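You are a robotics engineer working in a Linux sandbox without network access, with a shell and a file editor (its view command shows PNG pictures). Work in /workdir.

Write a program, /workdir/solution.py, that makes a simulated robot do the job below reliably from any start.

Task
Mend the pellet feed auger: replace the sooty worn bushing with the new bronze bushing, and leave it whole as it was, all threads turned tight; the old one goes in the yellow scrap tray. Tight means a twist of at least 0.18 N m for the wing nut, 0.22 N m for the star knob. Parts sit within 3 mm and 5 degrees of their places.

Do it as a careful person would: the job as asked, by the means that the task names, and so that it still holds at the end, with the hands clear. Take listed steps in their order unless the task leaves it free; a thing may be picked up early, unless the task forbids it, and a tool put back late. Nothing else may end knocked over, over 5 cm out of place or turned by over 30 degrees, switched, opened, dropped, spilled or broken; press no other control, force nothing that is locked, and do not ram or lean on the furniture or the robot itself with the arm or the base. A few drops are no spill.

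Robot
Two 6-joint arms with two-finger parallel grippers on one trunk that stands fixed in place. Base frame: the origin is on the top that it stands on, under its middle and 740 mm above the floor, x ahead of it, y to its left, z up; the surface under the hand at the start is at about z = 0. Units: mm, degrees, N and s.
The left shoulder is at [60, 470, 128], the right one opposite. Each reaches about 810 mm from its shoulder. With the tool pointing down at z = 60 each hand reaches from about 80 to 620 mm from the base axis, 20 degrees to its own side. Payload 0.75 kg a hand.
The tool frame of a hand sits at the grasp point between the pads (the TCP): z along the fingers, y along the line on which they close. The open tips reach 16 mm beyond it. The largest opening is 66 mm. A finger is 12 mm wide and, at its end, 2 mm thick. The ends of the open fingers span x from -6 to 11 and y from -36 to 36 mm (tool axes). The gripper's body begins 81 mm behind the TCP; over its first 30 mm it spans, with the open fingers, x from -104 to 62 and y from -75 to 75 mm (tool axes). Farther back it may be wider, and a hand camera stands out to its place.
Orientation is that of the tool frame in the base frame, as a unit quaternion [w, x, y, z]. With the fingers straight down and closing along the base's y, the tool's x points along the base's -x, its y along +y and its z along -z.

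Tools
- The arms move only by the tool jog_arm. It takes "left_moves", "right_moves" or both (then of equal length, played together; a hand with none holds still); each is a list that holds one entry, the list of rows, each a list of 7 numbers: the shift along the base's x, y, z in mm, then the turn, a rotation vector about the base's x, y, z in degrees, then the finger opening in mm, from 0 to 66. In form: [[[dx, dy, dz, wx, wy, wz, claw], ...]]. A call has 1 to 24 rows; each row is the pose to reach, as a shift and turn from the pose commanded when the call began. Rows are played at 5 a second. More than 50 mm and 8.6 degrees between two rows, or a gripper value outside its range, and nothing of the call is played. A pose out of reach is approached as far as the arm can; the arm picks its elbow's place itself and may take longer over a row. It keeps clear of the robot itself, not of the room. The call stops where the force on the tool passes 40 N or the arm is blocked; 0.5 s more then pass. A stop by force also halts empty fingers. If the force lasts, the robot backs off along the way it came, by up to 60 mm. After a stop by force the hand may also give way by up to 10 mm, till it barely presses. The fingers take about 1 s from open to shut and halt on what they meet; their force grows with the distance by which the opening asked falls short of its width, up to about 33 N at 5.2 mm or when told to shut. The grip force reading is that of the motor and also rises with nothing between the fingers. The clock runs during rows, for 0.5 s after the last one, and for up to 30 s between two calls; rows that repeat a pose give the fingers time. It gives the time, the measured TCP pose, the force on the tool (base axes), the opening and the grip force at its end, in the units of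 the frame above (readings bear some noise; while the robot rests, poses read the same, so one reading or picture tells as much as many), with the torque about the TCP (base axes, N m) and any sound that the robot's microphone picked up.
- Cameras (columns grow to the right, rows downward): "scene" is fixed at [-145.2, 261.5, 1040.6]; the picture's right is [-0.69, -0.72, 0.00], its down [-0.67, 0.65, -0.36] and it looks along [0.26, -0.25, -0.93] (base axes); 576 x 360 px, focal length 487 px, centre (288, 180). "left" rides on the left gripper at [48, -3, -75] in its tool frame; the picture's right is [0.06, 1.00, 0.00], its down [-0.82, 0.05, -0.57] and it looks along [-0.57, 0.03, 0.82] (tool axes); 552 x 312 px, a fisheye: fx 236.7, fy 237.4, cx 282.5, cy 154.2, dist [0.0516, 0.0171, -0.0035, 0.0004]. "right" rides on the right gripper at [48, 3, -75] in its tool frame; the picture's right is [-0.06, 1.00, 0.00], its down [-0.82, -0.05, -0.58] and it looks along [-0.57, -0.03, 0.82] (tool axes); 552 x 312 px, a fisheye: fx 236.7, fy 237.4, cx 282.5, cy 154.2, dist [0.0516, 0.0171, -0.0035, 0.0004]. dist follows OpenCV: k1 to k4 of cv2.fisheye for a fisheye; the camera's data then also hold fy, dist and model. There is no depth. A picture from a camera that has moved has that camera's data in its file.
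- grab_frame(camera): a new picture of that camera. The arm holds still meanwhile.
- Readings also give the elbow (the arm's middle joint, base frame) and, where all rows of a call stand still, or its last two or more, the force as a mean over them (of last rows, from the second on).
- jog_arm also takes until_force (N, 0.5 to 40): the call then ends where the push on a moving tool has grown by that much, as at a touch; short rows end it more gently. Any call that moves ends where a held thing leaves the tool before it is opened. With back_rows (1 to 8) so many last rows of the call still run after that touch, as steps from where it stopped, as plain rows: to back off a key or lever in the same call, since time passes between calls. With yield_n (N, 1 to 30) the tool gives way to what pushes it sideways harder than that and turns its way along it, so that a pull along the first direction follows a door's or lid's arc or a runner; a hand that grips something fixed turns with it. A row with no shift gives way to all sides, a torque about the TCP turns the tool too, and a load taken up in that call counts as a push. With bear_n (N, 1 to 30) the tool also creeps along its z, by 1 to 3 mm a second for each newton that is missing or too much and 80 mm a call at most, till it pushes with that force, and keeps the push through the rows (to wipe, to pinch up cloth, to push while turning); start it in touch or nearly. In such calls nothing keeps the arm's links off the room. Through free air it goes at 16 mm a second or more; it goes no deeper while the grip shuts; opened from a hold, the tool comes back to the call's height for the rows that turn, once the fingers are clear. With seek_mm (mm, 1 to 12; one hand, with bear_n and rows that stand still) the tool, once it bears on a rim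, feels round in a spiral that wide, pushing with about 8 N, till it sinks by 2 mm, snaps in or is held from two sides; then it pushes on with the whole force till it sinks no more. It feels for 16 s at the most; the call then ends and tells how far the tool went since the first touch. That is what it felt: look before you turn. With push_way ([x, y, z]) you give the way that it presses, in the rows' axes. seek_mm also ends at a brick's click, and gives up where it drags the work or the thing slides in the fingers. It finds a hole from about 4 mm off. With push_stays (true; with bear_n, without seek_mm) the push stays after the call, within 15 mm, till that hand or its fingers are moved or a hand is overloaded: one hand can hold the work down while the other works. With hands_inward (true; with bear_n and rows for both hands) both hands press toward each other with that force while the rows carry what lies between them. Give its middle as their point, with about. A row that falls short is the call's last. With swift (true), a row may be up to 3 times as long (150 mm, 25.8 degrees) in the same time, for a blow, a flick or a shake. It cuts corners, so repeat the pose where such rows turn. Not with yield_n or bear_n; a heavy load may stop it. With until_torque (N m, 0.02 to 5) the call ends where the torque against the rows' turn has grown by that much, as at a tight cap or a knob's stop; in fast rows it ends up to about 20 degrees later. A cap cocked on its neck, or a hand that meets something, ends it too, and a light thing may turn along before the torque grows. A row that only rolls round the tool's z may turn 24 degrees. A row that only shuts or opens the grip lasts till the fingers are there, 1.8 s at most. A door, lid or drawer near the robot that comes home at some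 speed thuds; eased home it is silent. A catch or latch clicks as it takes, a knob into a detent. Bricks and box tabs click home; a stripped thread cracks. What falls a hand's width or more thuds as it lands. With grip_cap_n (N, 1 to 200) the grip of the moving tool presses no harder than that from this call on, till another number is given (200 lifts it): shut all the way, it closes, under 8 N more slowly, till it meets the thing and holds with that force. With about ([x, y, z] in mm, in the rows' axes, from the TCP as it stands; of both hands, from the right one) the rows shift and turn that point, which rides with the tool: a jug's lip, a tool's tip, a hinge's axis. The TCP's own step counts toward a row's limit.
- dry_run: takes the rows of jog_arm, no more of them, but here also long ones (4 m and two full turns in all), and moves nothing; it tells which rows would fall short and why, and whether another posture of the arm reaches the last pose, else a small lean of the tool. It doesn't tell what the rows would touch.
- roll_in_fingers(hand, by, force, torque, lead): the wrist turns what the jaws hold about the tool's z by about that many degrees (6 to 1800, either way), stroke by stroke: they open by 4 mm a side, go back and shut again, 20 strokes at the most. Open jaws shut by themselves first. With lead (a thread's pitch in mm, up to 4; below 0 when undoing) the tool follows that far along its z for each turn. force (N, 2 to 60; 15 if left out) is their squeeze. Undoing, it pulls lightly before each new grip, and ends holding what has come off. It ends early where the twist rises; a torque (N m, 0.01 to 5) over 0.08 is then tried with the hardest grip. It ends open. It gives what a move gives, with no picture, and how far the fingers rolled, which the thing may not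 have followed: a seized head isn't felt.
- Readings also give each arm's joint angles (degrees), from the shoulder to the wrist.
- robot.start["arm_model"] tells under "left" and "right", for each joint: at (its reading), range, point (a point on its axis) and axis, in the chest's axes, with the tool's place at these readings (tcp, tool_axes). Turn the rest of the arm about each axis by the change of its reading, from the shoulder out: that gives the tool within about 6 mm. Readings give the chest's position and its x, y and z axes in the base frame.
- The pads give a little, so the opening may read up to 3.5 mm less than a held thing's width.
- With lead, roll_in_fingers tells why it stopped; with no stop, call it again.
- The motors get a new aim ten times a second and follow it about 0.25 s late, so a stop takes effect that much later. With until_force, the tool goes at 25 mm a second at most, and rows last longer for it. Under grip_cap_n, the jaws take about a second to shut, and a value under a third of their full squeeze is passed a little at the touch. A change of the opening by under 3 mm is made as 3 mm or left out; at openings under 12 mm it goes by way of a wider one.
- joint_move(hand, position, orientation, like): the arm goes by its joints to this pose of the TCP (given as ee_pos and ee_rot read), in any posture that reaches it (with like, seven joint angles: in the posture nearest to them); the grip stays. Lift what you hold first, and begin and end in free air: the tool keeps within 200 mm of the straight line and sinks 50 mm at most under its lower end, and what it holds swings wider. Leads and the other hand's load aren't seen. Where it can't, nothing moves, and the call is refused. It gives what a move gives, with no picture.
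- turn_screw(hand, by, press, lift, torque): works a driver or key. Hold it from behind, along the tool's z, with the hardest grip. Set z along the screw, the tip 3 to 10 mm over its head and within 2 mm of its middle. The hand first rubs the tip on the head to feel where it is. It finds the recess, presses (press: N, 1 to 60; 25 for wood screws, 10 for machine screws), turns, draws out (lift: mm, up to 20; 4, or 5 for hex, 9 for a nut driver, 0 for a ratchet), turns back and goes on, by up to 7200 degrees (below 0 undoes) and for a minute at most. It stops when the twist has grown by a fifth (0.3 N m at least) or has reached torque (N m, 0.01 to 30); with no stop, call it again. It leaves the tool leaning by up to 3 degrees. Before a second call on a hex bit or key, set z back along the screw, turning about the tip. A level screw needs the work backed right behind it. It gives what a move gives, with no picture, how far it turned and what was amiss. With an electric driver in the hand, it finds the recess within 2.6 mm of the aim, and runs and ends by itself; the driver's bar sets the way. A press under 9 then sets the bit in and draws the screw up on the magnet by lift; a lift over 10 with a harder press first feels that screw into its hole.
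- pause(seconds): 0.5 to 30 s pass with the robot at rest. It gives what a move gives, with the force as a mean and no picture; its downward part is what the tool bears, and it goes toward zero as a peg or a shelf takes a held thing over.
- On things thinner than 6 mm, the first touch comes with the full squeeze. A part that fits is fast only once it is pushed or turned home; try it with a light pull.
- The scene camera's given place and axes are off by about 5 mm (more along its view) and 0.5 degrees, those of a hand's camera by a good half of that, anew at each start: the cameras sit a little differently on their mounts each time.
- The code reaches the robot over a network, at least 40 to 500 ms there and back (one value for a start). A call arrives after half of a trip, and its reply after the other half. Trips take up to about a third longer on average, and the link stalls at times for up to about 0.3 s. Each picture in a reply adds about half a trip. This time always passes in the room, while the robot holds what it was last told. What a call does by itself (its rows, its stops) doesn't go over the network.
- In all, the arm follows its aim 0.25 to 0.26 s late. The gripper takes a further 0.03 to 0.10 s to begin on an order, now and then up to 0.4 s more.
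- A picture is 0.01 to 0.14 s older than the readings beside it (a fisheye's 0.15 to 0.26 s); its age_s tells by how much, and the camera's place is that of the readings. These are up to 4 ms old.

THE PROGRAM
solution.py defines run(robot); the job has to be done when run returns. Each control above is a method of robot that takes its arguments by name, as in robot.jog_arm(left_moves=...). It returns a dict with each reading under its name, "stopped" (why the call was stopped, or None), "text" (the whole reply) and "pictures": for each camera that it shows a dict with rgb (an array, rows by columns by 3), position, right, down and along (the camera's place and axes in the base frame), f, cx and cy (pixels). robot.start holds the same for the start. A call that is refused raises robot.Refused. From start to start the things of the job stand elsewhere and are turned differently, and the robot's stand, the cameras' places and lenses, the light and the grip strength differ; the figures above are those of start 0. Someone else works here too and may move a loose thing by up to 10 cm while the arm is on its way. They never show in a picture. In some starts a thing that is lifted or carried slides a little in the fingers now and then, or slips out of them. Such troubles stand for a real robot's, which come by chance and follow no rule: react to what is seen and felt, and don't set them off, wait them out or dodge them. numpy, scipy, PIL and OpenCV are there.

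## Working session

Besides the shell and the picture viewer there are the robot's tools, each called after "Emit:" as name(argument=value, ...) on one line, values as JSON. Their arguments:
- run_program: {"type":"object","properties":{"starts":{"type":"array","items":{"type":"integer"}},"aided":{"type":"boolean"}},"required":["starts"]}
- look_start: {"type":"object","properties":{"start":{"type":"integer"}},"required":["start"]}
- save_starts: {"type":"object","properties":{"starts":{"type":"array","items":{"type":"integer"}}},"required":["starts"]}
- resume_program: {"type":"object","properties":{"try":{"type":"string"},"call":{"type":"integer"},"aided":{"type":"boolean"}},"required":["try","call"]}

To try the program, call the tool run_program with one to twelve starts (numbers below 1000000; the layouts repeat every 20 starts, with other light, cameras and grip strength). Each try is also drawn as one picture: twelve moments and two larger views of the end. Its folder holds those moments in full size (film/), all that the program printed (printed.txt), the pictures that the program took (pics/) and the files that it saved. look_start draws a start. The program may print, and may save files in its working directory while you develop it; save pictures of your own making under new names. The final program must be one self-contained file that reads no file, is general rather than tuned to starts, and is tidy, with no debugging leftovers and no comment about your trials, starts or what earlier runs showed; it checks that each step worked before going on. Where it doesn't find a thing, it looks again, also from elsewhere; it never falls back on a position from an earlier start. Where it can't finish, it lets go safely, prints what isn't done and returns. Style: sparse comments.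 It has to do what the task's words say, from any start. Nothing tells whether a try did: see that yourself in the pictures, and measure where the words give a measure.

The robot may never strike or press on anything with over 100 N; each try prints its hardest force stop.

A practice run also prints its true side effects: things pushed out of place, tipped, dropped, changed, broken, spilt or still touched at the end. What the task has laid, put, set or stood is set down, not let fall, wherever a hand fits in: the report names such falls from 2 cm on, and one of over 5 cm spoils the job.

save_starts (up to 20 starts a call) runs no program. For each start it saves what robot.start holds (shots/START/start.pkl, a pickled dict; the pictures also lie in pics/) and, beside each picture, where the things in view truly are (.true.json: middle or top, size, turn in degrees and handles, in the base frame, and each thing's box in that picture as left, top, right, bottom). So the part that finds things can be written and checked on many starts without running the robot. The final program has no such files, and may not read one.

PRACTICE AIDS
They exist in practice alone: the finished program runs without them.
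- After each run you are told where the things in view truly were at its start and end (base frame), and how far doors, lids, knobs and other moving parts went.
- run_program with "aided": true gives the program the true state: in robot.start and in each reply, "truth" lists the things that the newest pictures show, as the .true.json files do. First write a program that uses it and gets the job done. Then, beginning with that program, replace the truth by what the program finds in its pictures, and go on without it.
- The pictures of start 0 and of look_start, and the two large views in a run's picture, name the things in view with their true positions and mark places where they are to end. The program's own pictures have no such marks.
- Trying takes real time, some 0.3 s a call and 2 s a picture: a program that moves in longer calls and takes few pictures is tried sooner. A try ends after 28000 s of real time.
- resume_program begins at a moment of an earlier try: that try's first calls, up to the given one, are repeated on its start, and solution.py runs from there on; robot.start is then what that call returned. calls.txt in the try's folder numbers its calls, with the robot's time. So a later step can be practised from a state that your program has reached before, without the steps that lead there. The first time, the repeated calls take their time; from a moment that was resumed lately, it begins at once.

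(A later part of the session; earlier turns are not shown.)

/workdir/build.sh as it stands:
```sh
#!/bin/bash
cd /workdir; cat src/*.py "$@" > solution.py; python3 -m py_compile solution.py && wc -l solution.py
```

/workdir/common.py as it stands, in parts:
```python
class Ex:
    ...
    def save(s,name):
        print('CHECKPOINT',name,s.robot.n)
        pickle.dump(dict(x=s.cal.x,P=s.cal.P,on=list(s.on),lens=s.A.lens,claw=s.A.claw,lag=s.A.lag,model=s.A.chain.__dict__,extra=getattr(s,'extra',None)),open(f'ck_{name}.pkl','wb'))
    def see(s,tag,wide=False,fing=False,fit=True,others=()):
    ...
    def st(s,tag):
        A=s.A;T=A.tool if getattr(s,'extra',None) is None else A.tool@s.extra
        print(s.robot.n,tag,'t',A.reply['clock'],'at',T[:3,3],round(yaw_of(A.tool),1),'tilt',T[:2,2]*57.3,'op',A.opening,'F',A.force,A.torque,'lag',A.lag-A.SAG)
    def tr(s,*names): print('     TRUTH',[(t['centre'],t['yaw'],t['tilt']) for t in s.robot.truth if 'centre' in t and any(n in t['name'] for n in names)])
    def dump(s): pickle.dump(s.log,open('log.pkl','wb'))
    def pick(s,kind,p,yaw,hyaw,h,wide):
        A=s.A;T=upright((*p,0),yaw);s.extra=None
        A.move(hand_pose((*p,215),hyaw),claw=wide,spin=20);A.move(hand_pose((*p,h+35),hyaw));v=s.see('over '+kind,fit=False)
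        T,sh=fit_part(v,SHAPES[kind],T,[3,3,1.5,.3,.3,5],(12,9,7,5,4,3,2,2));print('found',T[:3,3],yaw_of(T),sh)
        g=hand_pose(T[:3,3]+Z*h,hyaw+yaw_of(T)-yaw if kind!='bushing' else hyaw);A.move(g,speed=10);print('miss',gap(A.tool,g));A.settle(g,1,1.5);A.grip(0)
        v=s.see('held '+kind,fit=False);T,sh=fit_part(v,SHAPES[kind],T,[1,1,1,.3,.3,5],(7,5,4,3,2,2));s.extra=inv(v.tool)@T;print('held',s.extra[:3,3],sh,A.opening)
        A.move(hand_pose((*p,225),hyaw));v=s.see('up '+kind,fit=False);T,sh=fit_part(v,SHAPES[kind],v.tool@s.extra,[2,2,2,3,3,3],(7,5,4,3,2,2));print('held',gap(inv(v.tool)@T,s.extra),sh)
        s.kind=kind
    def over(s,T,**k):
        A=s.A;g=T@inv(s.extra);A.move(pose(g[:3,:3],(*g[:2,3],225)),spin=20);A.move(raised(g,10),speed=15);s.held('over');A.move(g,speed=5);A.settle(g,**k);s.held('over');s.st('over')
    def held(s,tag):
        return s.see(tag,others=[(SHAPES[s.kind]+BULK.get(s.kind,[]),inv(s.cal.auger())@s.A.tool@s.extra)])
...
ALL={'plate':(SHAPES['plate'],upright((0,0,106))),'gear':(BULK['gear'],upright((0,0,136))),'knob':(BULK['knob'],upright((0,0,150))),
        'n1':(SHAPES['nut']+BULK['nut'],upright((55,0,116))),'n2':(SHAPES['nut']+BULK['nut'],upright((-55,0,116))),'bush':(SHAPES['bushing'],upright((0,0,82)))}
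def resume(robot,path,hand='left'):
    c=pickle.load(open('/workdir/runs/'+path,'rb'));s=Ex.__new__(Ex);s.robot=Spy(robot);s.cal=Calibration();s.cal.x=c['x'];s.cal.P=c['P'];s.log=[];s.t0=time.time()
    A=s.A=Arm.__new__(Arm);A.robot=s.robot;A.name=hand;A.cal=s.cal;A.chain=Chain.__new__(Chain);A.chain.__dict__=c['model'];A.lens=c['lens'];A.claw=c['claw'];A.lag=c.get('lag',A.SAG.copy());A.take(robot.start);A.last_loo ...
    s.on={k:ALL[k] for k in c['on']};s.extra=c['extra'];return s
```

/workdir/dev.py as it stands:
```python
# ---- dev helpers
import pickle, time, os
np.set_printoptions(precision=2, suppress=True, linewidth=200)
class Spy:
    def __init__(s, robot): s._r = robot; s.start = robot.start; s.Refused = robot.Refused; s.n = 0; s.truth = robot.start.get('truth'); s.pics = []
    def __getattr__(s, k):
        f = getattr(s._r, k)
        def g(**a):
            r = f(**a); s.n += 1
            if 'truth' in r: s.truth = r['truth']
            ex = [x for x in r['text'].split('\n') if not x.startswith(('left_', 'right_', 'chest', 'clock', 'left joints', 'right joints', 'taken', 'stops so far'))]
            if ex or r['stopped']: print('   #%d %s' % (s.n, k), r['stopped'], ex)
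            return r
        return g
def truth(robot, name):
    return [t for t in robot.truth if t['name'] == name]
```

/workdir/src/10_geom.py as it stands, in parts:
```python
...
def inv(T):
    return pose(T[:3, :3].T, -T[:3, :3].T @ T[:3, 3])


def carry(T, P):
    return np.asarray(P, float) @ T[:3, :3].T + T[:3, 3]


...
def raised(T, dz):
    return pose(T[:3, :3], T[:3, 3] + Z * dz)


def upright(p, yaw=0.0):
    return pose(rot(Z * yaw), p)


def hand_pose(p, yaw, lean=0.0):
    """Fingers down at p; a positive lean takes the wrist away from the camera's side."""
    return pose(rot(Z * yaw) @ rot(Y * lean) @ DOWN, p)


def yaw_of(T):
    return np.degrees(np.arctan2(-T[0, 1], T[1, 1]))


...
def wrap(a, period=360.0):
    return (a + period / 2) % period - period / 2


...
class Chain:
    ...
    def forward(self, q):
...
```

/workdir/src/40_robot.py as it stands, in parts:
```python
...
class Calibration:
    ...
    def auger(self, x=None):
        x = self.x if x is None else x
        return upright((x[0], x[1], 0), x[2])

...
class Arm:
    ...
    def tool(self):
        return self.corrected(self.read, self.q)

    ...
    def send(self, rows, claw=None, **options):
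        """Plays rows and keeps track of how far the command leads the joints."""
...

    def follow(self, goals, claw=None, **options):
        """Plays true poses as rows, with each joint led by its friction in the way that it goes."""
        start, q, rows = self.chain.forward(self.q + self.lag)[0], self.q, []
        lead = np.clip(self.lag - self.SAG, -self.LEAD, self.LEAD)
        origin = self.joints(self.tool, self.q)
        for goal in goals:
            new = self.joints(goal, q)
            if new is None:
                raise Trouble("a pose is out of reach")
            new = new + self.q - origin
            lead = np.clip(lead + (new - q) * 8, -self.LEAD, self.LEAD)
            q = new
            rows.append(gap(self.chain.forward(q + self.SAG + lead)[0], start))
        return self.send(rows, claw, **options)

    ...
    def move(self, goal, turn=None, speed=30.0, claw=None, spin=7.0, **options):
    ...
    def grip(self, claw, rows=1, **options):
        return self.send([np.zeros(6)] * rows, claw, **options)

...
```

```bash
cd /workdir; cat > exp3.py <<'E'
def run(robot):
    s=resume(robot,'014_start3/ck_heldplate.pkl');A=s.A;R=s.robot;s.kind='plate'
    try:
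        G=s.cal.auger();s.over(G@upright((0,0,170)))
        for z in (140,130,104): A.move(G@upright((0,0,z))@inv(s.extra),speed=4);s.st('down')
        A.grip(60);A.move(raised(A.tool,100),speed=15);s.extra=None;s.on['plate']=ALL['plate']
        s.pick('nut',(151.5,259.5),-51,-51,19.5,48);s.save('heldnut')
        p=carry(s.cal.auger(),(55,0,0));y0=90
        s.over(upright(p+Z*133,y0),side=.5)
        for z in (129,126,123,120):
            A.move(upright(p+Z*z,y0)@inv(s.extra),speed=3);s.st('down');s.held('down');s.tr('nut')
        z=A.tool[2,3]
        for k in range(18):
            r=A.move(hand_pose(p+Z*(z-1.5),y0-180),turn=-180,spin=20 if k<8 else 7,**({} if k<8 else dict(until_torque=0.15)));s.st('turned %d'%k)
            z=A.tool[2,3]
            if r['stopped']: break
            A.grip(48);A.move(hand_pose(p+Z*z,y0),turn=180,spin=22);s.see('open',fit=False);s.tr('nut');A.grip(0)
        s.save('snug')
        for k in range(8):
            A.send([np.r_[0,0,0,0,0,-1.5*i] for i in (1,2,2,2)]);s.st('more')
        s.see('tight',fit=False);s.tr('nut')
    finally: s.dump()
E
./build.sh dev.py common.py exp3.py
```

```text
658 solution.py
```

Emit:
resume_program(try="014_start3", call=555, aided=true)

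```text
start 3: the program ran to its end; ended at 1018 s after 198 calls; force stops 16, the hardest at 67 N; side effects: none; picture: runs/015_start3/film.png
truly, at the start (base frame, mm): new bronze bushing middle [182.0, 14.0, 12.0], turned 159.0 degrees; retainer plate middle [285.0, 110.0, 111.0], turned -90.0 degrees; drive gear middle [285.0, 110.0, 143.0], turned -90.0 degrees; wing nut middle [285.0, 165.0, 126.0], turned -90.0 degrees; wing nut middle [285.0, 55.0, 126.0], turned -90.0 degrees; star knob middle [285.0, 110.0, 164.0], turned -90.0 degrees; sooty worn bushing middle [285.0, 110.0, 94.0], turned -90.0 degrees; yellow scrap tray inside top [280.0, -180.0, 4.0], turned -90.0 degrees; yellow scrap tray middle [280.0, -180.0, 13.0], turned -90.0 degrees; leaflet middle [567.0, 61.0, 133.0], turned -80.0 degrees
truly, at the end (base frame, mm): new bronze bushing middle [286.0, 110.0, 94.0], turned 158.0 degrees; retainer plate middle [385.0, 277.0, 5.0], turned -94.0 degrees; drive gear middle [274.0, 328.0, 7.0], turned -90.0 degrees; wing nut middle [155.0, 340.0, 10.0], turned -53.0 degrees; wing nut middle [285.0, 55.0, 129.0], turned -33.0 degrees; star knob middle [204.0, 296.0, 15.0], turned 160.0 degrees; sooty worn bushing middle [222.0, 221.0, 12.0], turned -30.0 degrees; yellow scrap tray inside top [280.0, -180.0, 4.0], turned -90.0 degrees; leaflet middle [567.0, 61.0, 133.0], turned -80.0 degrees; yellow scrap tray middle [280.0, -180.0, 13.0], turned -90.0 degrees
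]
175 turned 16 t 982.1 at [305.4   66.82  96.67] -88.3 tilt [-0.47 -0.43] op 0.0 F [-1.4 14.9  1.7] [-0.44 -0.02 -0.02] lag [ 2.65  0.57  0.22  0.87 -0.21  0.45]
   #177 jog_arm stopped in row 4 (left hand): the force on the tool passed its limit at 57 N (the readings are from after the stop); the commanded pose is now the measured one ['stopped in row 4 (left hand): the force on the tool passed its limit at 57 N (the readings are from after the stop); the commanded pose is now the measured one']
     TRUTH [([155.0, 340.0, 10.0], -53.0, 0), ([285.0, 55.0, 129.0], -40.0, 0)]
183 turned 17 t 1001.0 at [306.37  66.98  95.12] -88.1 tilt [-0.64 -0.11] op 0.0 F [ 0.1 12.3  0.4] [-0.34 -0.22 -0.09] lag [ 2.78  0.6  -0.33  0.85  0.45  0.36]
   #185 jog_arm stopped in row 4 (left hand): the force on the tool passed its limit at 67 N (the readings are from after the stop); the commanded pose is now the measured one ['stopped in row 4 (left hand): the force on the tool passed its limit at 67 N (the readings are from after the stop); the commanded pose is now the measured one']
     TRUTH [([155.0, 340.0, 10.0], -53.0, 0), ([285.0, 55.0, 129.0], -33.0, 0)]
CHECKPOINT snug 188
189 more t 1007.6 at [317.98  88.85 100.08] -59.5 tilt [-0.58 -3.42] op 0.0 F [ 1.8 -3.5  0.8] [0.18 0.07 0.06] lag [-0.02 -0.06  0.09  0.03  0.39  0.78]
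190 more t 1009.0 at [318.03  88.87 100.08] -62.5 tilt [-0.66 -3.49] op 0.0 F [-1.3  2.1 -1.9] [-0.15 -0.1  -0.01] lag [-0.03 -0.11  0.17  0.07  0.28  0.76]
191 more t 1010.3 at [318.01  88.84 100.08] -65.2 tilt [-0.53 -3.42] op 0.0 F [-0.8  0.7  1.3] [0.08 0.03 0.01] lag [-0.05 -0.16  0.25  0.11  0.17  0.43]
192 more t 1011.7 at [317.26  87.71  99.83] -68.8 tilt [-0.37 -3.11] op 0.0 F [ 2.1 -3.1  0.9] [0.25 0.12 0.  ] lag [-0.07 -0.21  0.33 -0.14  0.26  0.9 ]
193 more t 1013.0 at [317.3   87.83  99.74] -71.7 tilt [-0.45 -3.18] op 0.0 F [ 0.6 -1.7  1.5] [0.14 0.09 0.01] lag [-0.09 -0.26  0.41 -0.09  0.16  0.87]
194 more t 1014.4 at [317.32  87.83  99.74] -74.7 tilt [-0.39 -3.22] op 0.0 F [ 0.5 -2.1  2. ] [0.07 0.06 0.03] lag [-0.12 -0.31  0.38 -0.03  0.07  0.74]
195 more t 1015.7 at [317.71  87.64  98.81] -77.4 tilt [-0.59 -3.05] op 0.0 F [ 4.3 -7.3  2.2] [0.16 0.25 0.04] lag [-0.14 -0.35  0.25  0.13  0.37  0.51]
196 more t 1017.1 at [317.97  87.84  97.3 ] -80.5 tilt [-0.44 -3.  ] op 0.0 F [ 3.  -4.8  0.8] [0.06 0.13 0.04] lag [-0.17 -0.4   0.02  0.09  0.59  0.77]
     TRUTH [([155.0, 340.0, 10.0], -53.0, 0), ([285.0, 55.0, 129.0], -33.0, 0)]
```

```bash
cd /workdir; cut -c1-250 runs/015*/printed.txt | head -48
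```

```text
4 pic 0 over None True (0.97, 108) corr [-0.18 -0.24 -0.04 -0.05  0.04 -0.07]
15 pic 1 over None True (0.96, 109) corr [ 0.06 -0.08 -0.09 -0.02 -0.01 -0.05]
15 over t 690.1 at [282.94 108.87 167.57] -89.5 tilt [0.27 0.37] op 0.0 F [ 3.2 -6.2  1.7] [0.24 0.17 0.01] lag [ 0.2  -0.7  -0.63 -0.75  0.21 -0.03]
   #16 jog_arm stopped in row 7 (left hand): the force on the tool passed its limit at 45 N (the readings are from after the stop); the commanded pose is now the measured one ['stopped in row 7 (left hand): the force on the tool passed its limit at 4
16 down t 692.2 at [282.66 109.67 165.64] -89.4 tilt [-0.59  2.24] op 0.0 F [-1.3  2.3 -2.7] [-0.11 -0.1  -0.02] lag [0. 0. 0. 0. 0. 0.]
   #17 jog_arm stopped in row 8 (left hand): the force on the tool passed its limit at 47 N (the readings are from after the stop); the commanded pose is now the measured one ['stopped in row 8 (left hand): the force on the tool passed its limit at 4
17 down t 694.2 at [282.64 109.57 165.7 ] -89.4 tilt [-1.41  2.57] op 0.0 F [-0.2  1.2  0.4] [ 0.15  0.1  -0.04] lag [0. 0. 0. 0. 0. 0.]
   #18 jog_arm stopped in row 8 (left hand): the force on the tool passed its limit at 44 N (the readings are from after the stop); the commanded pose is now the measured one ['stopped in row 8 (left hand): the force on the tool passed its limit at 4
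18 down t 696.2 at [282.71 109.56 165.78] -89.3 tilt [-2.04  3.55] op 0.0 F [-1.2 -0.4 -0.8] [0.15 0.1  0.  ] lag [0. 0. 0. 0. 0. 0.]
found [150.99 259.15   0.02] -51.83251559566352 0.8941176470588236
miss [-0.11 -1.56 -0.12  0.   -0.11 -0.57]
held [ 0.32  0.25 20.32] 0.8108108108108109 12.9
held [ 0.11 -0.25 -0.36  0.95 -0.11  0.  ] 0.84
CHECKPOINT heldnut 32
36 pic 5 over None True (0.68, 406) corr [ 0.06 -0.58 -0.35 -0.01 -0.04 -0.1 ]
46 pic 6 over None True (0.69, 405) corr [-0.01 -0.03 -0.06 -0.   -0.03 -0.08]
46 over t 724.8 at [285.24  55.41 131.85] 89.7 tilt [-0.07  0.18] op 12.9 F [ 2.8 -4.4 -1.4] [0.08 0.14 0.01] lag [ 0.23 -0.65 -0.55 -0.18  0.61  0.06]
47 down t 725.8 at [284.97  55.66 125.34] 89.9 tilt [-0.16  0.27] op 12.9 F [ 3.4 -4.5  2.9] [0.23 0.06 0.02] lag [ 0.13  0.27 -0.46 -0.12  0.86  0.4 ]
49 pic 7 down None True (0.71, 395) corr [-0.08 -0.01 -0.08 -0.02 -0.   -0.06]
     TRUTH [([155.0, 340.0, 10.0], -53.0, 0), ([285.0, 56.0, 135.0], 89.0, 0)]
50 down t 727.8 at [285.01  55.26 123.77] 89.9 tilt [-0.16  0.28] op 12.9 F [-3.4  6.4  0.3] [ 0.22  0.16 -0.01] lag [ 0.12  0.84 -1.09 -0.07  1.07  0.37]
52 pic 8 down None True (0.7, 395) corr [ 0.03 -0.09 -0.04 -0.   -0.01 -0.05]
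     TRUTH [([155.0, 340.0, 10.0], -53.0, 0), ([285.0, 55.0, 134.0], 89.0, 0)]
53 down t 729.8 at [284.93  54.81 122.53] 90.2 tilt [-0.18  0.12] op 12.9 F [-0.2  0.2  2.9] [ 0.26  0.07 -0.04] lag [ 0.1   0.61 -0.29  0.08  0.61  0.22]
55 pic 9 down None True (0.72, 391) corr [ 0.06 -0.01 -0.05 -0.01 -0.01 -0.05]
     TRUTH [([155.0, 340.0, 10.0], -53.0, 0), ([285.0, 55.0, 132.0], 90.0, 0)]
56 down t 731.7 at [285.    54.96 121.35] 89.7 tilt [-0.17  0.45] op 12.9 F [ 0.9 -3.1 15. ] [0.44 0.1  0.03] lag [-0.06  0.94  0.21 -0.1   0.09  0.04]
58 pic 10 down None True (0.68, 394) corr [-0.01  0.04  0.   -0.   -0.01 -0.05]
     TRUTH [([155.0, 340.0, 10.0], -53.0, 0), ([285.0, 55.0, 132.0], 89.0, 0)]
59 turned 0 t 735.5 at [285.26  54.74 120.69] -89.8 tilt [-0.05  0.15] op 12.9 F [ 0.  -0.5  4.3] [-0.23  0.02  0.07] lag [ 0.1   0.11  0.8  -0.17 -0.46 -0.5 ]
     TRUTH [([155.0, 340.0, 10.0], -53.0, 0), ([285.0, 55.0, 131.0], -90.0, 0)]
65 turned 1 t 744.2 at [285.21  54.32 116.35] -89.6 tilt [ 0.11 -0.34] op 12.9 F [-3.9  7.9  0. ] [-0.34 -0.01  0.02] lag [ 0.12 -0.01  0.08 -0.14  0.13 -0.71]
     TRUTH [([155.0, 340.0, 10.0], -53.0, 0), ([285.0, 55.0, 131.0], 91.0, 0)]
71 turned 2 t 752.8 at [285.27  53.89 112.38] -89.9 tilt [-0.04  0.15] op 12.9 F [-2.7  4.6 -5.5] [-0.44 -0.11  0.04] lag [-0.12 -0.32 -0.51 -0.34  0.97 -0.44]
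     TRUTH [([155.0, 340.0, 10.0], -53.0, 0), ([285.0, 55.0, 130.0], -118.0, 0)]
77 turned 3 t 761.5 at [285.21  55.67 110.64] -89.9 tilt [-0.2  -0.17] op 11.8 F [-0.9  2.8  0. ] [-0.01  0.13  0.03] lag [ 0.08  0.34  0.27 -0.11 -0.06 -0.57]
     TRUTH [([155.0, 340.0, 10.0], -53.0, 0), ([285.0, 55.0, 130.0], 68.0, 0)]
83 turned 4 t 770.4 at [285.35  54.3  105.13] -90.0 tilt [-0.03 -0.01] op 10.4 F [ -2.8   2.9 -12.1] [-0.31 -0.19  0.04] lag [-0.18 -0.78 -0.42 -0.22  0.8  -0.25]
     TRUTH [([155.0, 340.0, 10.0], -53.0, 0), ([285.0, 55.0, 129.0], -56.0, 0)]
89 turned 5 t 779.1 at [302.59  60.46 103.83] -87.9 tilt [-0.87  0.39] op 0.0 F [ 7.4 -3.6  7.6] [0.04 0.33 0.11] lag [ 2.07  0.36  0.92  0.38  0.33 -0.73]
   #91 jog_arm stopped in row 4 (left hand): the force on the tool passed its limit at 45 N (the readings are from after the stop); the commanded pose is now the measured one ['stopped in row 4 (left hand): the force on the tool passed its limit at 4
     TRUTH [([155.0, 340.0, 10.0], -53.0, 0), ([285.0, 55.0, 129.0], -31.0, 0)]
96 turned 6 t 791.4 at [303.13  65.7  102.02] -88.1 tilt [-0.65 -0.27] op 0.0 F [ 0.7 11.8 -0.1] [-0.36 -0.05  0.03] lag [ 2.4   0.81 -0.54  0.95  0.8  -0.17]
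   #98 jog_arm stopped in row 4 (left hand): the force on the tool passed its limit at 46 N (the readings are from after the stop); the commanded pose is now the measured one ['stopped in row 4 (left hand): the force on the tool passed its limit at 4
     TRUTH [([155.0, 340.0, 10.0], -53.0, 0), ([285.0, 55.0, 129.0], -29.0, 0)]
103 turned 7 t 803.7 at [304.05  66.73 100.04] -87.5 tilt [-0.75 -0.36] op 0.0 F [2.1 9.  0.3] [ 0.11 -0.06  0.05] lag [ 2.53  0.7  -0.49  0.96  0.5  -0.56]
   #105 jog_arm stopped in row 4 (left hand): the force on the tool passed its limit at 51 N (the readings are from after the stop); the commanded pose is now the measured one ['stopped in row 4 (left hand): the force on the tool passed its limit at 
     TRUTH [([155.0, 340.0, 10.0], -53.0, 0), ([285.0, 55.0, 129.0], -32.0, 0)]
```

```bash
cd /workdir; sed -n '538,560p' runs/014*/calls.txt | paste - <(sed -n '538,560p' runs/015*/calls.txt); sed -n '494,500p' runs/014*/calls.txt | paste - <(sed -n '494,500p' runs/015*/calls.txt); ls runs/015*/ runs/015*/film runs/015*/pics | head -50
```

```text
538 659.6 s jog_arm	538 659.6 s jog_arm
539 660.7 s pause	539 660.7 s pause
540 660.8 s grab_frame	540 660.8 s grab_frame
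541 662.0 s jog_arm	541 662.0 s jog_arm
542 664.2 s jog_arm	542 664.2 s jog_arm
543 665.3 s pause	543 665.3 s pause
544 665.3 s grab_frame	544 665.3 s grab_frame
545 667.5 s jog_arm	545 667.5 s jog_arm
546 669.2 s jog_arm	546 669.2 s jog_arm
547 670.3 s pause	547 670.3 s pause
548 670.4 s grab_frame	548 670.4 s grab_frame
549 671.8 s jog_arm	549 671.8 s jog_arm
550 673.5 s jog_arm	550 673.5 s jog_arm
551 674.5 s pause	551 674.5 s pause
552 674.6 s grab_frame	552 674.6 s grab_frame
553 676.7 s jog_arm	553 676.5 s jog_arm
554 677.7 s pause	554 677.6 s pause
555 677.8 s grab_frame	555 677.6 s grab_frame
556 679.8 s jog_arm	556 679.9 s jog_arm
557 680.8 s jog_arm	557 680.8 s jog_arm
558 681.8 s pause	558 681.9 s pause
559 681.9 s grab_frame	559 681.9 s grab_frame
560 683.0 s jog_arm	560 682.9 s jog_arm
494 617.8 s jog_arm	494 617.8 s jog_arm
495 617.8 s grab_frame	495 617.8 s grab_frame
496 619.1 s jog_arm	496 619.1 s jog_arm
497 619.9 s joint_move	497 619.9 s joint_move
498 621.2 s jog_arm	498 621.2 s jog_arm
499 622.3 s pause	499 622.3 s pause
500 622.4 s grab_frame	500 622.4 s grab_frame
runs/015_start3/:
calls.txt
ck_heldnut.pkl
ck_snug.pkl
film
film.png
log.pkl
pics
printed.txt
solution.py

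runs/015_start3/film:
00_618s.png
01_651s.png
02_686s.png
03_722s.png
04_761s.png
05_804s.png
06_804s.png
07_846s.png
08_894s.png
09_942s.png
10_993s.png
11_1018s.png

runs/015_start3/pics:
609_left.json
609_left.png
613_left.json
613_left.png
625_left.json
625_left.png
634_left.json
634_left.png
639_left.json
639_left.png
642_left.json
642_left.png
646_left.json
646_left.png
657_left.json
657_left.png
660_left.json
660_left.png
663_left.json
663_left.png
666_left.json
666_left.png
669_left.json
669_left.png
```

View /workdir/runs/015_start3/film.png

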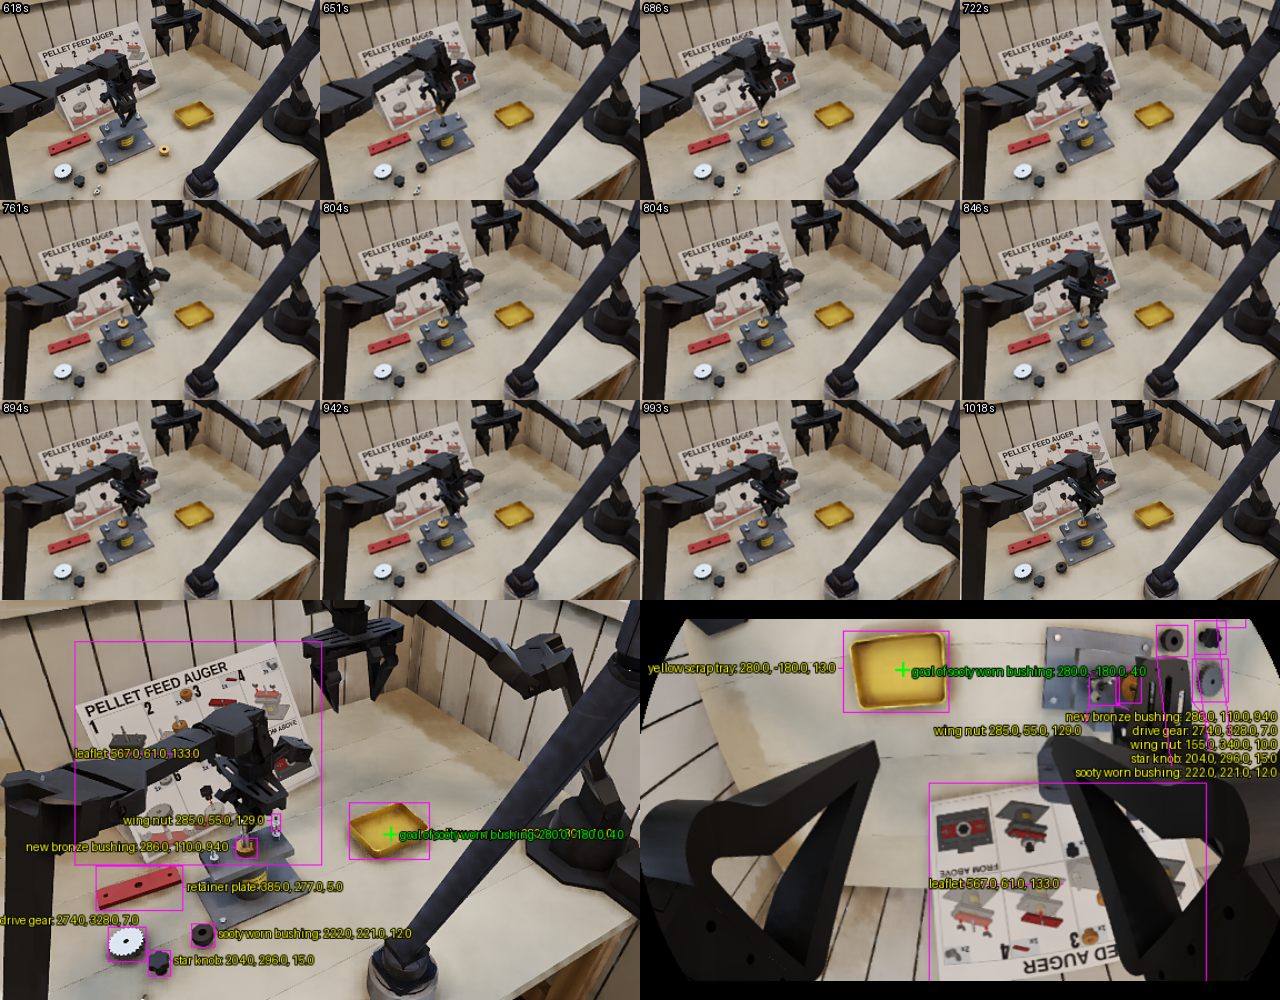

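```bash
cd /workdir; cat > exp4.py <<'E'
def run(robot):
    print(robot.start['stopped']);print([l for l in robot.start['text'].split('\n') if not l.startswith('right')]);print([t for t in robot.start.get('truth',[]) if 'plate' in t['name']])
    r=robot.grab_frame(camera='left');print([t for t in r.get('truth',[]) if 'plate' in t['name']])
E
./build.sh exp4.py
```

```text
584 solution.py
```

Emit:
resume_program(try="014_start3", call=553, aided=true)

```text
start 3: the program ran to its end; ended at 677 s after 1 calls; force stops 0; side effects: auger plate is still touched; picture: runs/016_start3/film.png
truly, at the start (base frame, mm): new bronze bushing middle [182.0, 14.0, 12.0], turned 159.0 degrees; retainer plate middle [285.0, 110.0, 111.0], turned -90.0 degrees; drive gear middle [285.0, 110.0, 143.0], turned -90.0 degrees; wing nut middle [285.0, 165.0, 126.0], turned -90.0 degrees; wing nut middle [285.0, 55.0, 126.0], turned -90.0 degrees; star knob middle [285.0, 110.0, 164.0], turned -90.0 degrees; sooty worn bushing middle [285.0, 110.0, 94.0], turned -90.0 degrees; yellow scrap tray inside top [280.0, -180.0, 4.0], turned -90.0 degrees; yellow scrap tray middle [280.0, -180.0, 13.0], turned -90.0 degrees; leaflet middle [567.0, 61.0, 133.0], turned -80.0 degrees
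truly, at the end (base frame, mm): new bronze bushing middle [286.0, 110.0, 94.0], turned 158.0 degrees; retainer plate middle [384.0, 278.0, 213.0], turned -91.0 degrees; drive gear middle [274.0, 328.0, 7.0], turned -90.0 degrees; wing nut middle [155.0, 340.0, 10.0], turned -53.0 degrees; wing nut middle [153.0, 261.0, 10.0], turned -52.0 degrees; star knob middle [204.0, 296.0, 15.0], turned 160.0 degrees; sooty worn bushing middle [222.0, 221.0, 12.0], turned -30.0 degrees; yellow scrap tray inside top [280.0, -180.0, 4.0], turned -90.0 degrees; leaflet middle [567.0, 61.0, 133.0], turned -80.0 degrees; yellow scrap tray middle [280.0, -180.0, 13.0], turned -90.0 degrees
None
['clock: 676.7', 'left_ee_pos: [382.5, 272.9, 223.6]', 'left_ee_rot: [0.021, 0.724, 0.69, 0.0]', 'left_force: [2.1, -1.1, -6.1]', 'left_torque: [-0.16, -0.2, 0.02]', 'left_opening: 39.5', 'left_grip_force: 32.6', 'left_joint angles: [31.1, 2.0, 0.0, 88.5, 0.6, 87.2, -61.7]', 'left_elbow: [120.1, 434.0, 426.1]', "left joints allow a turn about the tool's z of: [110.0, -230.0]", 'chest position: [0.1, 0.0, 128.1]', 'chest axes: [[1.0, 0.0, 0.0], [0.0, 1.0, 0.0], [0.0, 0.0, 1.0]]', 'stops so far: 1, the hardest at 40 N']
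[{'name': 'retainer plate', 'centre': [384.0, 278.0, 212.0], 'size': [140.0, 40.0, 10.0], 'yaw': -91.0, 'tilt': 0, 'foot_top_z': [207.0, 217.0]}]
[{'name': 'retainer plate', 'centre': [384.0, 278.0, 212.0], 'size': [140.0, 40.0, 10.0], 'yaw': -91.0, 'tilt': 0, 'foot_top_z': [207.0, 217.0]}]
```

```bash
cd /workdir; python3 - <<'E'
s=open('src/40_robot.py').read()
s=s.replace('''    def follow(self, goals, claw=None, **options):''','''    def follow(self, goals, claw=None, eager=1.0, **options):''')
s=s.replace("self.chain.forward(q + self.SAG + lead)[0]","self.chain.forward(q + self.SAG + lead * eager)[0]")
open('src/40_robot.py','w').write(s)
s=open('dev.py').read()
s=s.replace("print('   #%d %s' % (s.n, k), r['stopped'], ex)","print('   #%d %s' % (s.n, k), ex or r['stopped'])")
open('dev.py','w').write(s)
E
cat > exp3.py <<'E'
def run(robot):
    s=resume(robot,'014_start3/ck_heldplate.pkl');A=s.A;R=s.robot;s.kind='plate';assert A.opening>30
    try:
        G=s.cal.auger();s.over(G@upright((0,0,170)));assert A.opening>30
        for z in (140,130,104): A.move(G@upright((0,0,z))@inv(s.extra),speed=4);s.st('down')
        A.grip(60);A.move(raised(A.tool,100),speed=15);s.extra=None;s.on['plate']=ALL['plate']
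        s.pick('nut',(151.5,259.5),-51,-51,19.5,48)
        p=carry(s.cal.auger(),(55,0,0));y0=90
        s.over(upright(p+Z*133,y0),side=.5);s.save('overnut');assert A.opening>10
        A.move(upright(p+Z*120,y0)@inv(s.extra),speed=3);s.st('down')
        for k in range(18):
            z=max(116,122.3-k*.5)+19.5
            r=A.move(hand_pose(p+Z*(z-.5-(k==0)*2),y0-180),turn=-180,spin=20 if k<11 else 7,eager=0,**({} if k<11 else dict(until_torque=0.15)));s.st('turned %d'%k)
            if r['stopped'] or abs(wrap(yaw_of(A.tool)-y0+180))>5: break
            A.grip(48);A.move(hand_pose(p+Z*(z-.5),y0),turn=180,spin=22,eager=0);s.see('open',fit=False);s.tr('nut');A.grip(0)
        s.save('snug')
        for k in range(10):
            A.send([np.r_[0,0,0,0,0,-2*i] for i in (1,2,2,2)]);s.st('more')
        s.see('tight',fit=False);s.tr('nut')
    finally: s.dump()
E
./build.sh dev.py common.py exp3.py
```

```text
656 solution.py
```

Emit:
resume_program(try="014_start3", call=553, aided=true)

```text
start 3: the program ran to its end; ended at 848 s after 128 calls; force stops 0; side effects: auger nut is still touched; picture: runs/017_start3/film.png
truly, at the start (base frame, mm): new bronze bushing middle [182.0, 14.0, 12.0], turned 159.0 degrees; retainer plate middle [285.0, 110.0, 111.0], turned -90.0 degrees; drive gear middle [285.0, 110.0, 143.0], turned -90.0 degrees; wing nut middle [285.0, 165.0, 126.0], turned -90.0 degrees; wing nut middle [285.0, 55.0, 126.0], turned -90.0 degrees; star knob middle [285.0, 110.0, 164.0], turned -90.0 degrees; sooty worn bushing middle [285.0, 110.0, 94.0], turned -90.0 degrees; yellow scrap tray inside top [280.0, -180.0, 4.0], turned -90.0 degrees; yellow scrap tray middle [280.0, -180.0, 13.0], turned -90.0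 degrees; leaflet middle [567.0, 61.0, 133.0], turned -80.0 degrees
truly, at the end (base frame, mm): new bronze bushing middle [286.0, 110.0, 94.0], turned 158.0 degrees; retainer plate middle [284.0, 111.0, 111.0], turned -90.0 degrees; drive gear middle [274.0, 328.0, 7.0], turned -90.0 degrees; wing nut middle [155.0, 340.0, 10.0], turned -53.0 degrees; wing nut middle [285.0, 55.0, 126.0], turned 46.0 degrees; star knob middle [204.0, 296.0, 15.0], turned 160.0 degrees; sooty worn bushing middle [222.0, 221.0, 12.0], turned -30.0 degrees; yellow scrap tray inside top [280.0, -180.0, 4.0], turned -90.0 degrees; yellow scrap tray middle [280.0, -180.0, 13.0], turned -90.0 degrees; leaflet middle [567.0, 61.0, 133.0], turned -80.0 degrees
 -0.24 -0.21  1.08 -0.49]
     TRUTH [([155.0, 340.0, 10.0], -53.0, 0), ([285.0, 55.0, 127.0], 114.0, 0)]
103 turned 10 t 809.6 at [285.35  51.79 114.89] -89.4 tilt [-0.46  0.96] op 12.0 F [ 1.9 -3.4 -2.9] [-0.54  0.    0.06] lag [-0.14 -0.21 -0.26 -0.15  1.16 -0.71]
     TRUTH [([155.0, 340.0, 10.0], -53.0, 0), ([285.0, 55.0, 126.0], -67.0, 0)]
110 turned 11 t 823.2 at [285.15  51.86 114.09] -89.4 tilt [-0.46  0.8 ] op 12.0 F [ 0.7  0.  -8.9] [-0.46 -0.26  0.03] lag [-0.04 -0.1  -0.34 -0.04  1.15 -0.68]
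     TRUTH [([155.0, 340.0, 10.0], -53.0, 0), ([285.0, 55.0, 126.0], 113.0, 0)]
   #116 jog_arm ['stopped in row 7 (left hand): the torque grew by the amount asked; the commanded pose is now the measured one']
116 turned 12 t 832.9 at [287.16  57.13 114.55] 49.6 tilt [ 0.07 -0.2 ] op 12.0 F [-2.7  4.3 -0.8] [-0.26 -0.04 -0.07] lag [0. 0. 0. 0. 0. 0.]
CHECKPOINT snug 116
117 more t 834.3 at [287.28  57.15 114.53] 47.9 tilt [0.28 0.  ] op 12.0 F [ 0.6 -1.7 -0.3] [-0.02 -0.02  0.17] lag [-0.01  0.04 -0.06 -0.03  0.18 -2.06]
118 more t 835.6 at [287.53  57.11 114.52] 44.0 tilt [ 0.25 -0.03] op 12.3 F [ 1.  -1.6  0.8] [0.26 0.08 0.24] lag [-0.02  0.09 -0.14  0.13  0.29 -2.41]
119 more t 837.0 at [287.54  57.36 114.43] 40.5 tilt [ 0.31 -0.02] op 12.3 F [ 0.1 -1.3  0.5] [0.2  0.01 0.27] lag [-0.13  0.15 -0.24  0.39  0.42 -2.86]
120 more t 838.4 at [287.66  57.22 114.4 ] 36.7 tilt [0.77 0.34] op 12.3 F [-2.4  2.5  0.5] [ 0.   -0.16  0.33] lag [ 0.07  0.23 -0.26 -0.06  0.58 -3.  ]
121 more t 839.7 at [287.8   56.98 114.38] 32.8 tilt [1.05 0.5 ] op 12.6 F [-4.5  6.1  0.9] [-0.24 -0.34  0.39] lag [ 0.17  0.22 -0.3  -0.12  0.66 -2.94]
122 more t 841.1 at [287.7   56.71 114.71] 29.2 tilt [1.44 0.21] op 12.6 F [-3.1  4.5  0.4] [-0.38 -0.27  0.39] lag [ 0.18  0.02 -0.06 -0.2   0.37 -3.37]
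123 more t 842.5 at [287.8   56.55 114.7 ] 25.6 tilt [1.49 0.3 ] op 12.6 F [-1.7  0.9 -0.6] [-0.06 -0.27  0.5 ] lag [ 0.08  0.13 -0.13  0.02  0.59 -3.79]
124 more t 843.8 at [287.88  56.28 114.71] 21.9 tilt [1.68 0.29] op 12.6 F [-4.8  6.7 -1.1] [-0.31 -0.49  0.57] lag [ 0.1   0.06 -0.13  0.02  0.54 -4.  ]
125 more t 845.2 at [287.77  56.23 114.72] 18.2 tilt [2.02 0.06] op 12.6 F [-5.5  6.6  0.3] [-0.33 -0.5   0.65] lag [ 0.12  0.09 -0.03  0.01  0.41 -4.4 ]
126 more t 846.5 at [287.91  55.92 114.52] 14.6 tilt [1.95 0.23] op 12.9 F [-4.   4.3  0. ] [-0.42 -0.47  0.67] lag [ 0.05  0.13 -0.16  0.09  0.69 -4.79]
     TRUTH [([155.0, 340.0, 10.0], -53.0, 0), ([285.0, 55.0, 126.0], 46.0, 0)]
```

```bash
cd /workdir; cut -c1-250 runs/017*/printed.txt | head -38
```

```text
4 pic 0 over None True (0.96, 92) corr [-0.12 -0.32  0.01 -0.06  0.03 -0.06]
11 pic 1 over None True (0.95, 108) corr [ 0.06 -0.12 -0.22 -0.03 -0.01 -0.03]
11 over t 686.0 at [284.45 111.16 168.48] -89.1 tilt [ 0.33 -0.19] op 39.5 F [ 4.8 -8.  -1.3] [ 0.09  0.15 -0.01] lag [-0.08 -0.84  0.3  -0.29 -0.43  0.08]
12 down t 688.4 at [282.9  110.88 139.16] -89.5 tilt [ 0.09 -0.43] op 39.5 F [ 0.3 -0.5  2.7] [0.2  0.21 0.03] lag [ 0.02  0.5   0.52 -0.08 -0.66 -0.29]
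13 down t 689.6 at [283.86 110.8  130.32] -89.6 tilt [ 0.11 -0.25] op 39.5 F [ 0.2 -2.7  3.2] [ 0.24  0.07 -0.02] lag [-0.31  0.59  0.55  0.25 -0.46 -0.23]
14 down t 691.5 at [283.99 110.27 107.19] -89.1 tilt [0.04 0.15] op 39.5 F [ 1.5 -3.2 13. ] [ 0.59  0.14 -0.01] lag [-0.15  0.86  0.69  0.05 -0.83  0.05]
found [151.28 259.07   0.08] -50.75801423140073 0.8470588235294118
miss [ 0.4  -1.55  1.51 -0.1  -0.1   0.17]
held [-1.08  0.16 18.88] 0.8108108108108109 12.9
held [ 0.47 -0.16 -0.85  0.59  0.36 -0.32] 0.6756756756756757
32 pic 5 over None True (0.75, 406) corr [ 0.26 -0.65 -0.42 -0.02 -0.01 -0.2 ]
41 pic 6 over None True (0.78, 401) corr [ 0.04 -0.13 -0.18  0.01 -0.01 -0.09]
41 over t 719.2 at [284.14  55.6  132.57] 90.4 tilt [ 0.13 -0.02] op 12.9 F [ 3.7 -7.8  2.1] [0.19 0.02 0.  ] lag [ 0.1  -0.23  0.2   0.14 -0.25 -0.22]
CHECKPOINT overnut 41
42 down t 720.9 at [285.18  55.19 121.03] 91.0 tilt [-0.04 -0.01] op 12.9 F [ 1.7 -2.1  7.7] [ 0.27  0.24 -0.01] lag [-0.1   0.69  0.72 -0.11 -0.38  0.16]
43 turned 0 t 723.5 at [285.38  54.42 120.77] -89.4 tilt [-0.22  0.39] op 12.9 F [ 3.7 -6.9  0. ] [0.21 0.33 0.04] lag [ 0.07 -0.08  0.14 -0.16  0.03 -0.5 ]
     TRUTH [([155.0, 340.0, 10.0], -53.0, 0), ([285.0, 55.0, 131.0], -89.0, 0)]
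49 turned 1 t 732.1 at [285.31  52.35 120.15] -89.6 tilt [-0.62  0.96] op 12.6 F [ 0.2  0.3 -1.6] [-0.48 -0.01  0.02] lag [-0.07 -0.09 -0.3  -0.16  1.02 -0.41]
     TRUTH [([155.0, 340.0, 10.0], -53.0, 0), ([285.0, 55.0, 131.0], 98.0, 0)]
55 turned 2 t 740.7 at [285.32  50.81 119.8 ] -89.8 tilt [-0.61  1.13] op 12.0 F [ 2.  -3.9 -3.7] [-0.47 -0.11  0.03] lag [-0.08 -0.08 -0.23 -0.26  1.14 -0.42]
     TRUTH [([155.0, 340.0, 10.0], -53.0, 0), ([285.0, 55.0, 130.0], -68.0, 0)]
61 turned 3 t 749.3 at [285.25  51.57 119.04] -89.6 tilt [-0.45  0.96] op 12.0 F [-0.1  0.2 -4.6] [-0.45 -0.19  0.02] lag [-0.16 -0.05 -0.19 -0.11  1.14 -0.5 ]
     TRUTH [([155.0, 340.0, 10.0], -53.0, 0), ([285.0, 55.0, 130.0], 112.0, 0)]
67 turned 4 t 757.8 at [285.23  52.42 119.99] -89.5 tilt [-0.38  0.55] op 12.0 F [ 2.1 -5.1 -0.8] [-0.38 -0.17  0.03] lag [-0.11 -0.09 -0.01 -0.18  0.52 -0.51]
     TRUTH [([155.0, 340.0, 10.0], -53.0, 0), ([285.0, 55.0, 129.0], -67.0, 0)]
73 turned 5 t 766.5 at [285.22  51.56 117.87] -89.8 tilt [-0.37  0.72] op 12.0 F [-0.6 -0.1 -6.4] [-0.53 -0.11  0.06] lag [-0.04 -0.25  0.04 -0.14  0.81 -0.38]
     TRUTH [([155.0, 340.0, 10.0], -53.0, 0), ([285.0, 55.0, 129.0], 113.0, 0)]
79 turned 6 t 775.2 at [285.26  51.25 115.87] -89.7 tilt [-0.46  0.8 ] op 12.0 F [-0.8  0.  -8.7] [-0.53 -0.17  0.04] lag [-0.21 -0.35 -0.22 -0.1   1.15 -0.56]
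     TRUTH [([155.0, 340.0, 10.0], -53.0, 0), ([285.0, 55.0, 128.0], -67.0, 0)]
85 turned 7 t 783.8 at [285.38  51.74 114.9 ] -89.8 tilt [-0.29  0.63] op 12.0 F [-0.5 -0.2 -7.2] [-0.52 -0.18  0.  ] lag [-0.07 -0.4  -0.19 -0.16  0.95 -0.39]
     TRUTH [([155.0, 340.0, 10.0], -53.0, 0), ([285.0, 55.0, 128.0], 113.0, 0)]
91 turned 8 t 792.5 at [285.14  52.35 115.01] -89.4 tilt [-0.14  0.47] op 12.0 F [-0.4 -0.3 -4.2] [-0.42 -0.18 -0.03] lag [-0.06 -0.4  -0.15 -0.08  0.73 -0.57]
     TRUTH [([155.0, 340.0, 10.0], -53.0, 0), ([285.0, 55.0, 127.0], -66.0, 0)]
97 turned 9 t 801.0 at [285.31  51.64 114.19] -89.4 tilt [-0.38  0.88] op 12.0 F [ 3.8 -7.6 -2.4] [-0.43 -0.09  0.05] lag [-0.09 -0.37 -0.24 -0.21  1.08 -0.49]
     TRUTH [([155.0, 340.0, 10.0], -53.0, 0), ([285.0, 55.0, 127.0], 114.0, 0)]
103 turned 10 t 809.6 at [285.35  51.79 114.89] -89.4 tilt [-0.46  0.96] op 12.0 F [ 1.9 -3.4 -2.9] [-0.54  0.    0.06] lag [-0.14 -0.21 -0.26 -0.15  1.16 -0.71]
     TRUTH [([155.0, 340.0, 10.0], -53.0, 0), ([285.0, 55.0, 126.0], -67.0, 0)]
110 turned 11 t 823.2 at [285.15  51.86 114.09] -89.4 tilt [-0.46  0.8 ] op 12.0 F [ 0.7  0.  -8.9] [-0.46 -0.26  0.03] lag [-0.04 -0.1  -0.34 -0.04  1.15 -0.68]
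```

```bash
cd /workdir; cat > exp3.py <<'E'
def run(robot):
    s=resume(robot,'017_start3/ck_snug.pkl');A=s.A;R=s.robot;s.kind='nut';print(A.opening)
    try:
        A.lag[5]=-4.8
        for k in range(10):
            A.send([np.r_[0,0,0,0,0,-3*i] for i in (1,2,2,2)]);print(round(yaw_of(A.tool),1),A.torque[2],A.opening)
        s.see('tight',fit=False);s.tr('nut')
        A.send([np.r_[0,0,0,0,0,5]]);A.grip(48);A.lag=A.SAG.copy();A.move(raised(A.tool,80),speed=15);s.on['n1']=ALL['n1'];s.see('done');s.tr('nut')
        s.pick('gear',(273,328),0,-30,18,66);c=s.cal.auger()[:3,3];y=yaw_of(A.tool@s.extra)
        s.over(upright(c+Z*169,y),side=.5);s.save('overgear');assert A.opening>30
        for z in (160,150,142,134): A.move(upright(c+Z*z,y)@inv(s.extra),speed=3);s.st('down')
        A.grip(66);A.move(raised(A.tool,60),speed=15);s.extra=None;s.on['gear']=ALL['gear'];s.see('done');s.tr('gear')
        s.pick('knob',(202,295.5),160,-20,33,48);y0=90
        s.over(upright(c+Z*169,y0),side=.5);s.save('overknob');assert A.opening>20
        for z in (163,160,156): A.move(upright(c+Z*z,y0)@inv(s.extra),speed=3);s.st('down')
        for k in range(10):
            z=max(150,158-(k+1)*1.25*300/360)+33
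            r=A.move(hand_pose(c+Z*(z-(k==0)*2),y0-300),turn=-300,spin=20 if k<5 else 7,eager=0,**({} if k<5 else dict(until_torque=0.15)));s.st('turned %d'%k)
            if r['stopped'] or abs(wrap(yaw_of(A.tool)-y0+300))>5: break
            A.grip(48);A.move(hand_pose(c+Z*z,y0),turn=300,spin=22,eager=0);s.see('open',fit=False);s.tr('knob');A.grip(0)
        s.save('snug')
        for k in range(16):
            A.send([np.r_[0,0,0,0,0,-2*i] for i in (1,2,2,2)]);print(round(yaw_of(A.tool),1),A.torque[2],A.opening,end=' | ')
        s.see('tight',fit=False);s.tr('knob')
    finally: s.dump()
E
./build.sh dev.py common.py exp3.py; tail -1 runs/017*/calls.txt
```

```text
661 solution.py
681 847.7 s grab_frame
```

Emit:
resume_program(try="017_start3", call=681, aided=true)

```text
start 3: the program ran to its end; ended at 1102 s after 170 calls; force stops 0; side effects: auger knob is still touched; picture: runs/018_start3/film.png
truly, at the start (base frame, mm): new bronze bushing middle [182.0, 14.0, 12.0], turned 159.0 degrees; retainer plate middle [285.0, 110.0, 111.0], turned -90.0 degrees; drive gear middle [285.0, 110.0, 143.0], turned -90.0 degrees; wing nut middle [285.0, 165.0, 126.0], turned -90.0 degrees; wing nut middle [285.0, 55.0, 126.0], turned -90.0 degrees; star knob middle [285.0, 110.0, 164.0], turned -90.0 degrees; sooty worn bushing middle [285.0, 110.0, 94.0], turned -90.0 degrees; yellow scrap tray inside top [280.0, -180.0, 4.0], turned -90.0 degrees; yellow scrap tray middle [280.0, -180.0, 13.0], turned -90.0 degrees; leaflet middle [567.0, 61.0, 133.0], turned -80.0 degrees
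truly, at the end (base frame, mm): new bronze bushing middle [286.0, 110.0, 94.0], turned 158.0 degrees; retainer plate middle [284.0, 111.0, 111.0], turned -90.0 degrees; drive gear middle [285.0, 110.0, 143.0], turned -92.0 degrees; wing nut middle [155.0, 340.0, 10.0], turned -53.0 degrees; wing nut middle [285.0, 55.0, 126.0], turned -4.0 degrees; star knob middle [285.0, 110.0, 164.0], turned 1.0 degrees; sooty worn bushing middle [222.0, 221.0, 12.0], turned -30.0 degrees; yellow scrap tray inside top [280.0, -180.0, 4.0], turned -90.0 degrees; leaflet middle [567.0, 61.0, 133.0], turned -80.0 degrees; yellow scrap tray middle [280.0, -180.0, 13.0], turned -90.0 degrees
lag [-0.24  2.2   0.16  0.47  0.02 -0.66]
94 turned 0 t 949.6 at [285.31 112.46 166.05] 150.5 tilt [-0.39  1.48] op 29.4 F [ 2.  -5.7 15.4] [0.29 0.17 0.02] lag [ 0.33  1.62 -0.24 -0.02  0.41 -0.17]
     TRUTH [([286.0, 117.0, 173.0], -20.0, 30)]
100 turned 1 t 959.9 at [284.91 110.66 161.22] 150.8 tilt [-0.31  1.03] op 29.4 F [ 3.2 -5.6  1.8] [0.1  0.   0.03] lag [ 0.06  0.92 -0.62  0.17  1.07 -0.7 ]
     TRUTH [([285.0, 110.0, 172.0], 52.0, 0)]
106 turned 2 t 970.4 at [282.17 111.54 156.93] 150.8 tilt [0.45 0.34] op 32.2 F [ 3.1 -6.6  3. ] [-0.13 -0.08  0.03] lag [-0.03  0.54 -0.68 -0.11  0.55 -0.79]
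     TRUTH [([285.0, 110.0, 171.0], 108.0, 0)]
112 turned 3 t 980.9 at [281.25 112.   154.24] 150.6 tilt [0.67 0.29] op 31.9 F [ 1.9 -5.3  2.6] [-0.52 -0.03  0.06] lag [-0.15  0.6  -0.92 -0.3   0.57 -0.72]
     TRUTH [([285.0, 110.0, 170.0], 167.0, 0)]
118 turned 4 t 991.2 at [281.33 111.64 153.14] 150.7 tilt [0.55 0.32] op 31.9 F [ 1.  -2.4 -0.8] [-0.63  0.17  0.06] lag [-0.16  0.47 -0.81 -0.1   0.5  -0.71]
     TRUTH [([285.0, 110.0, 169.0], -135.0, 0)]
125 turned 5 t 1010.8 at [281.69 111.69 152.53] 150.5 tilt [0.59 0.42] op 31.6 F [ 1.4 -4.   2.4] [-0.36  0.13  0.06] lag [-0.07  0.58 -0.88 -0.34  0.65 -0.45]
     TRUTH [([285.0, 110.0, 168.0], -75.0, 0)]
132 turned 6 t 1029.6 at [282.18 111.18 153.26] 150.5 tilt [0.3  0.63] op 31.4 F [-0.9  0.9  0.2] [-0.53 -0.01  0.07] lag [-0.05  0.75 -0.81 -0.18  0.71 -0.49]
     TRUTH [([285.0, 110.0, 167.0], -18.0, 0)]
139 turned 7 t 1049.7 at [281.93 111.21 151.31] 150.5 tilt [0.52 0.56] op 30.8 F [ 4.3 -6.7  2.5] [-0.4   0.25  0.03] lag [-0.05  0.58 -0.92 -0.33  0.79 -0.48]
     TRUTH [([285.0, 110.0, 166.0], 40.0, 0)]
146 turned 8 t 1068.1 at [283.53 110.63 150.97] 150.5 tilt [0.33 0.74] op 29.4 F [ 3.8 -6.4  1.1] [-0.28  0.1   0.04] lag [ 0.06  0.48 -0.75 -0.22  0.97 -0.39]
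     TRUTH [([285.0, 110.0, 164.0], 91.0, 0)]
   #152 jog_arm ['stopped in row 8 (left hand): the torque grew by the amount asked; the commanded pose is now the measured one']
152 turned 9 t 1078.9 at [287.02 112.91 150.52] 45.4 tilt [0.16 0.66] op 29.4 F [-0.1  1.5 -0.7] [ 0.19  0.12 -0.1 ] lag [0. 0. 0. 0. 0. 0.]
CHECKPOINT snug 152
43.2 0.16 29.4 | 39.5 0.24 29.4 | 35.7 0.29 29.4 | 31.9 0.34 29.4 | 28.4 0.4 29.4 | 25.1 0.5 29.4 | 21.7 0.54 29.4 | 18.2 0.69 29.4 | 14.5 0.74 29.7 | 11.3 0.82 29.7 | 7.6 0.88 29.7 | 4.3 0.98 29.7 | 0.8 1.09 30.0 | -3.4 1.06 30.2 | -8.6 0.86 31.1 | -13.3 0.75 31.9 |      TRUTH [([285.0, 110.0, 164.0], 1.0, 0)]
```

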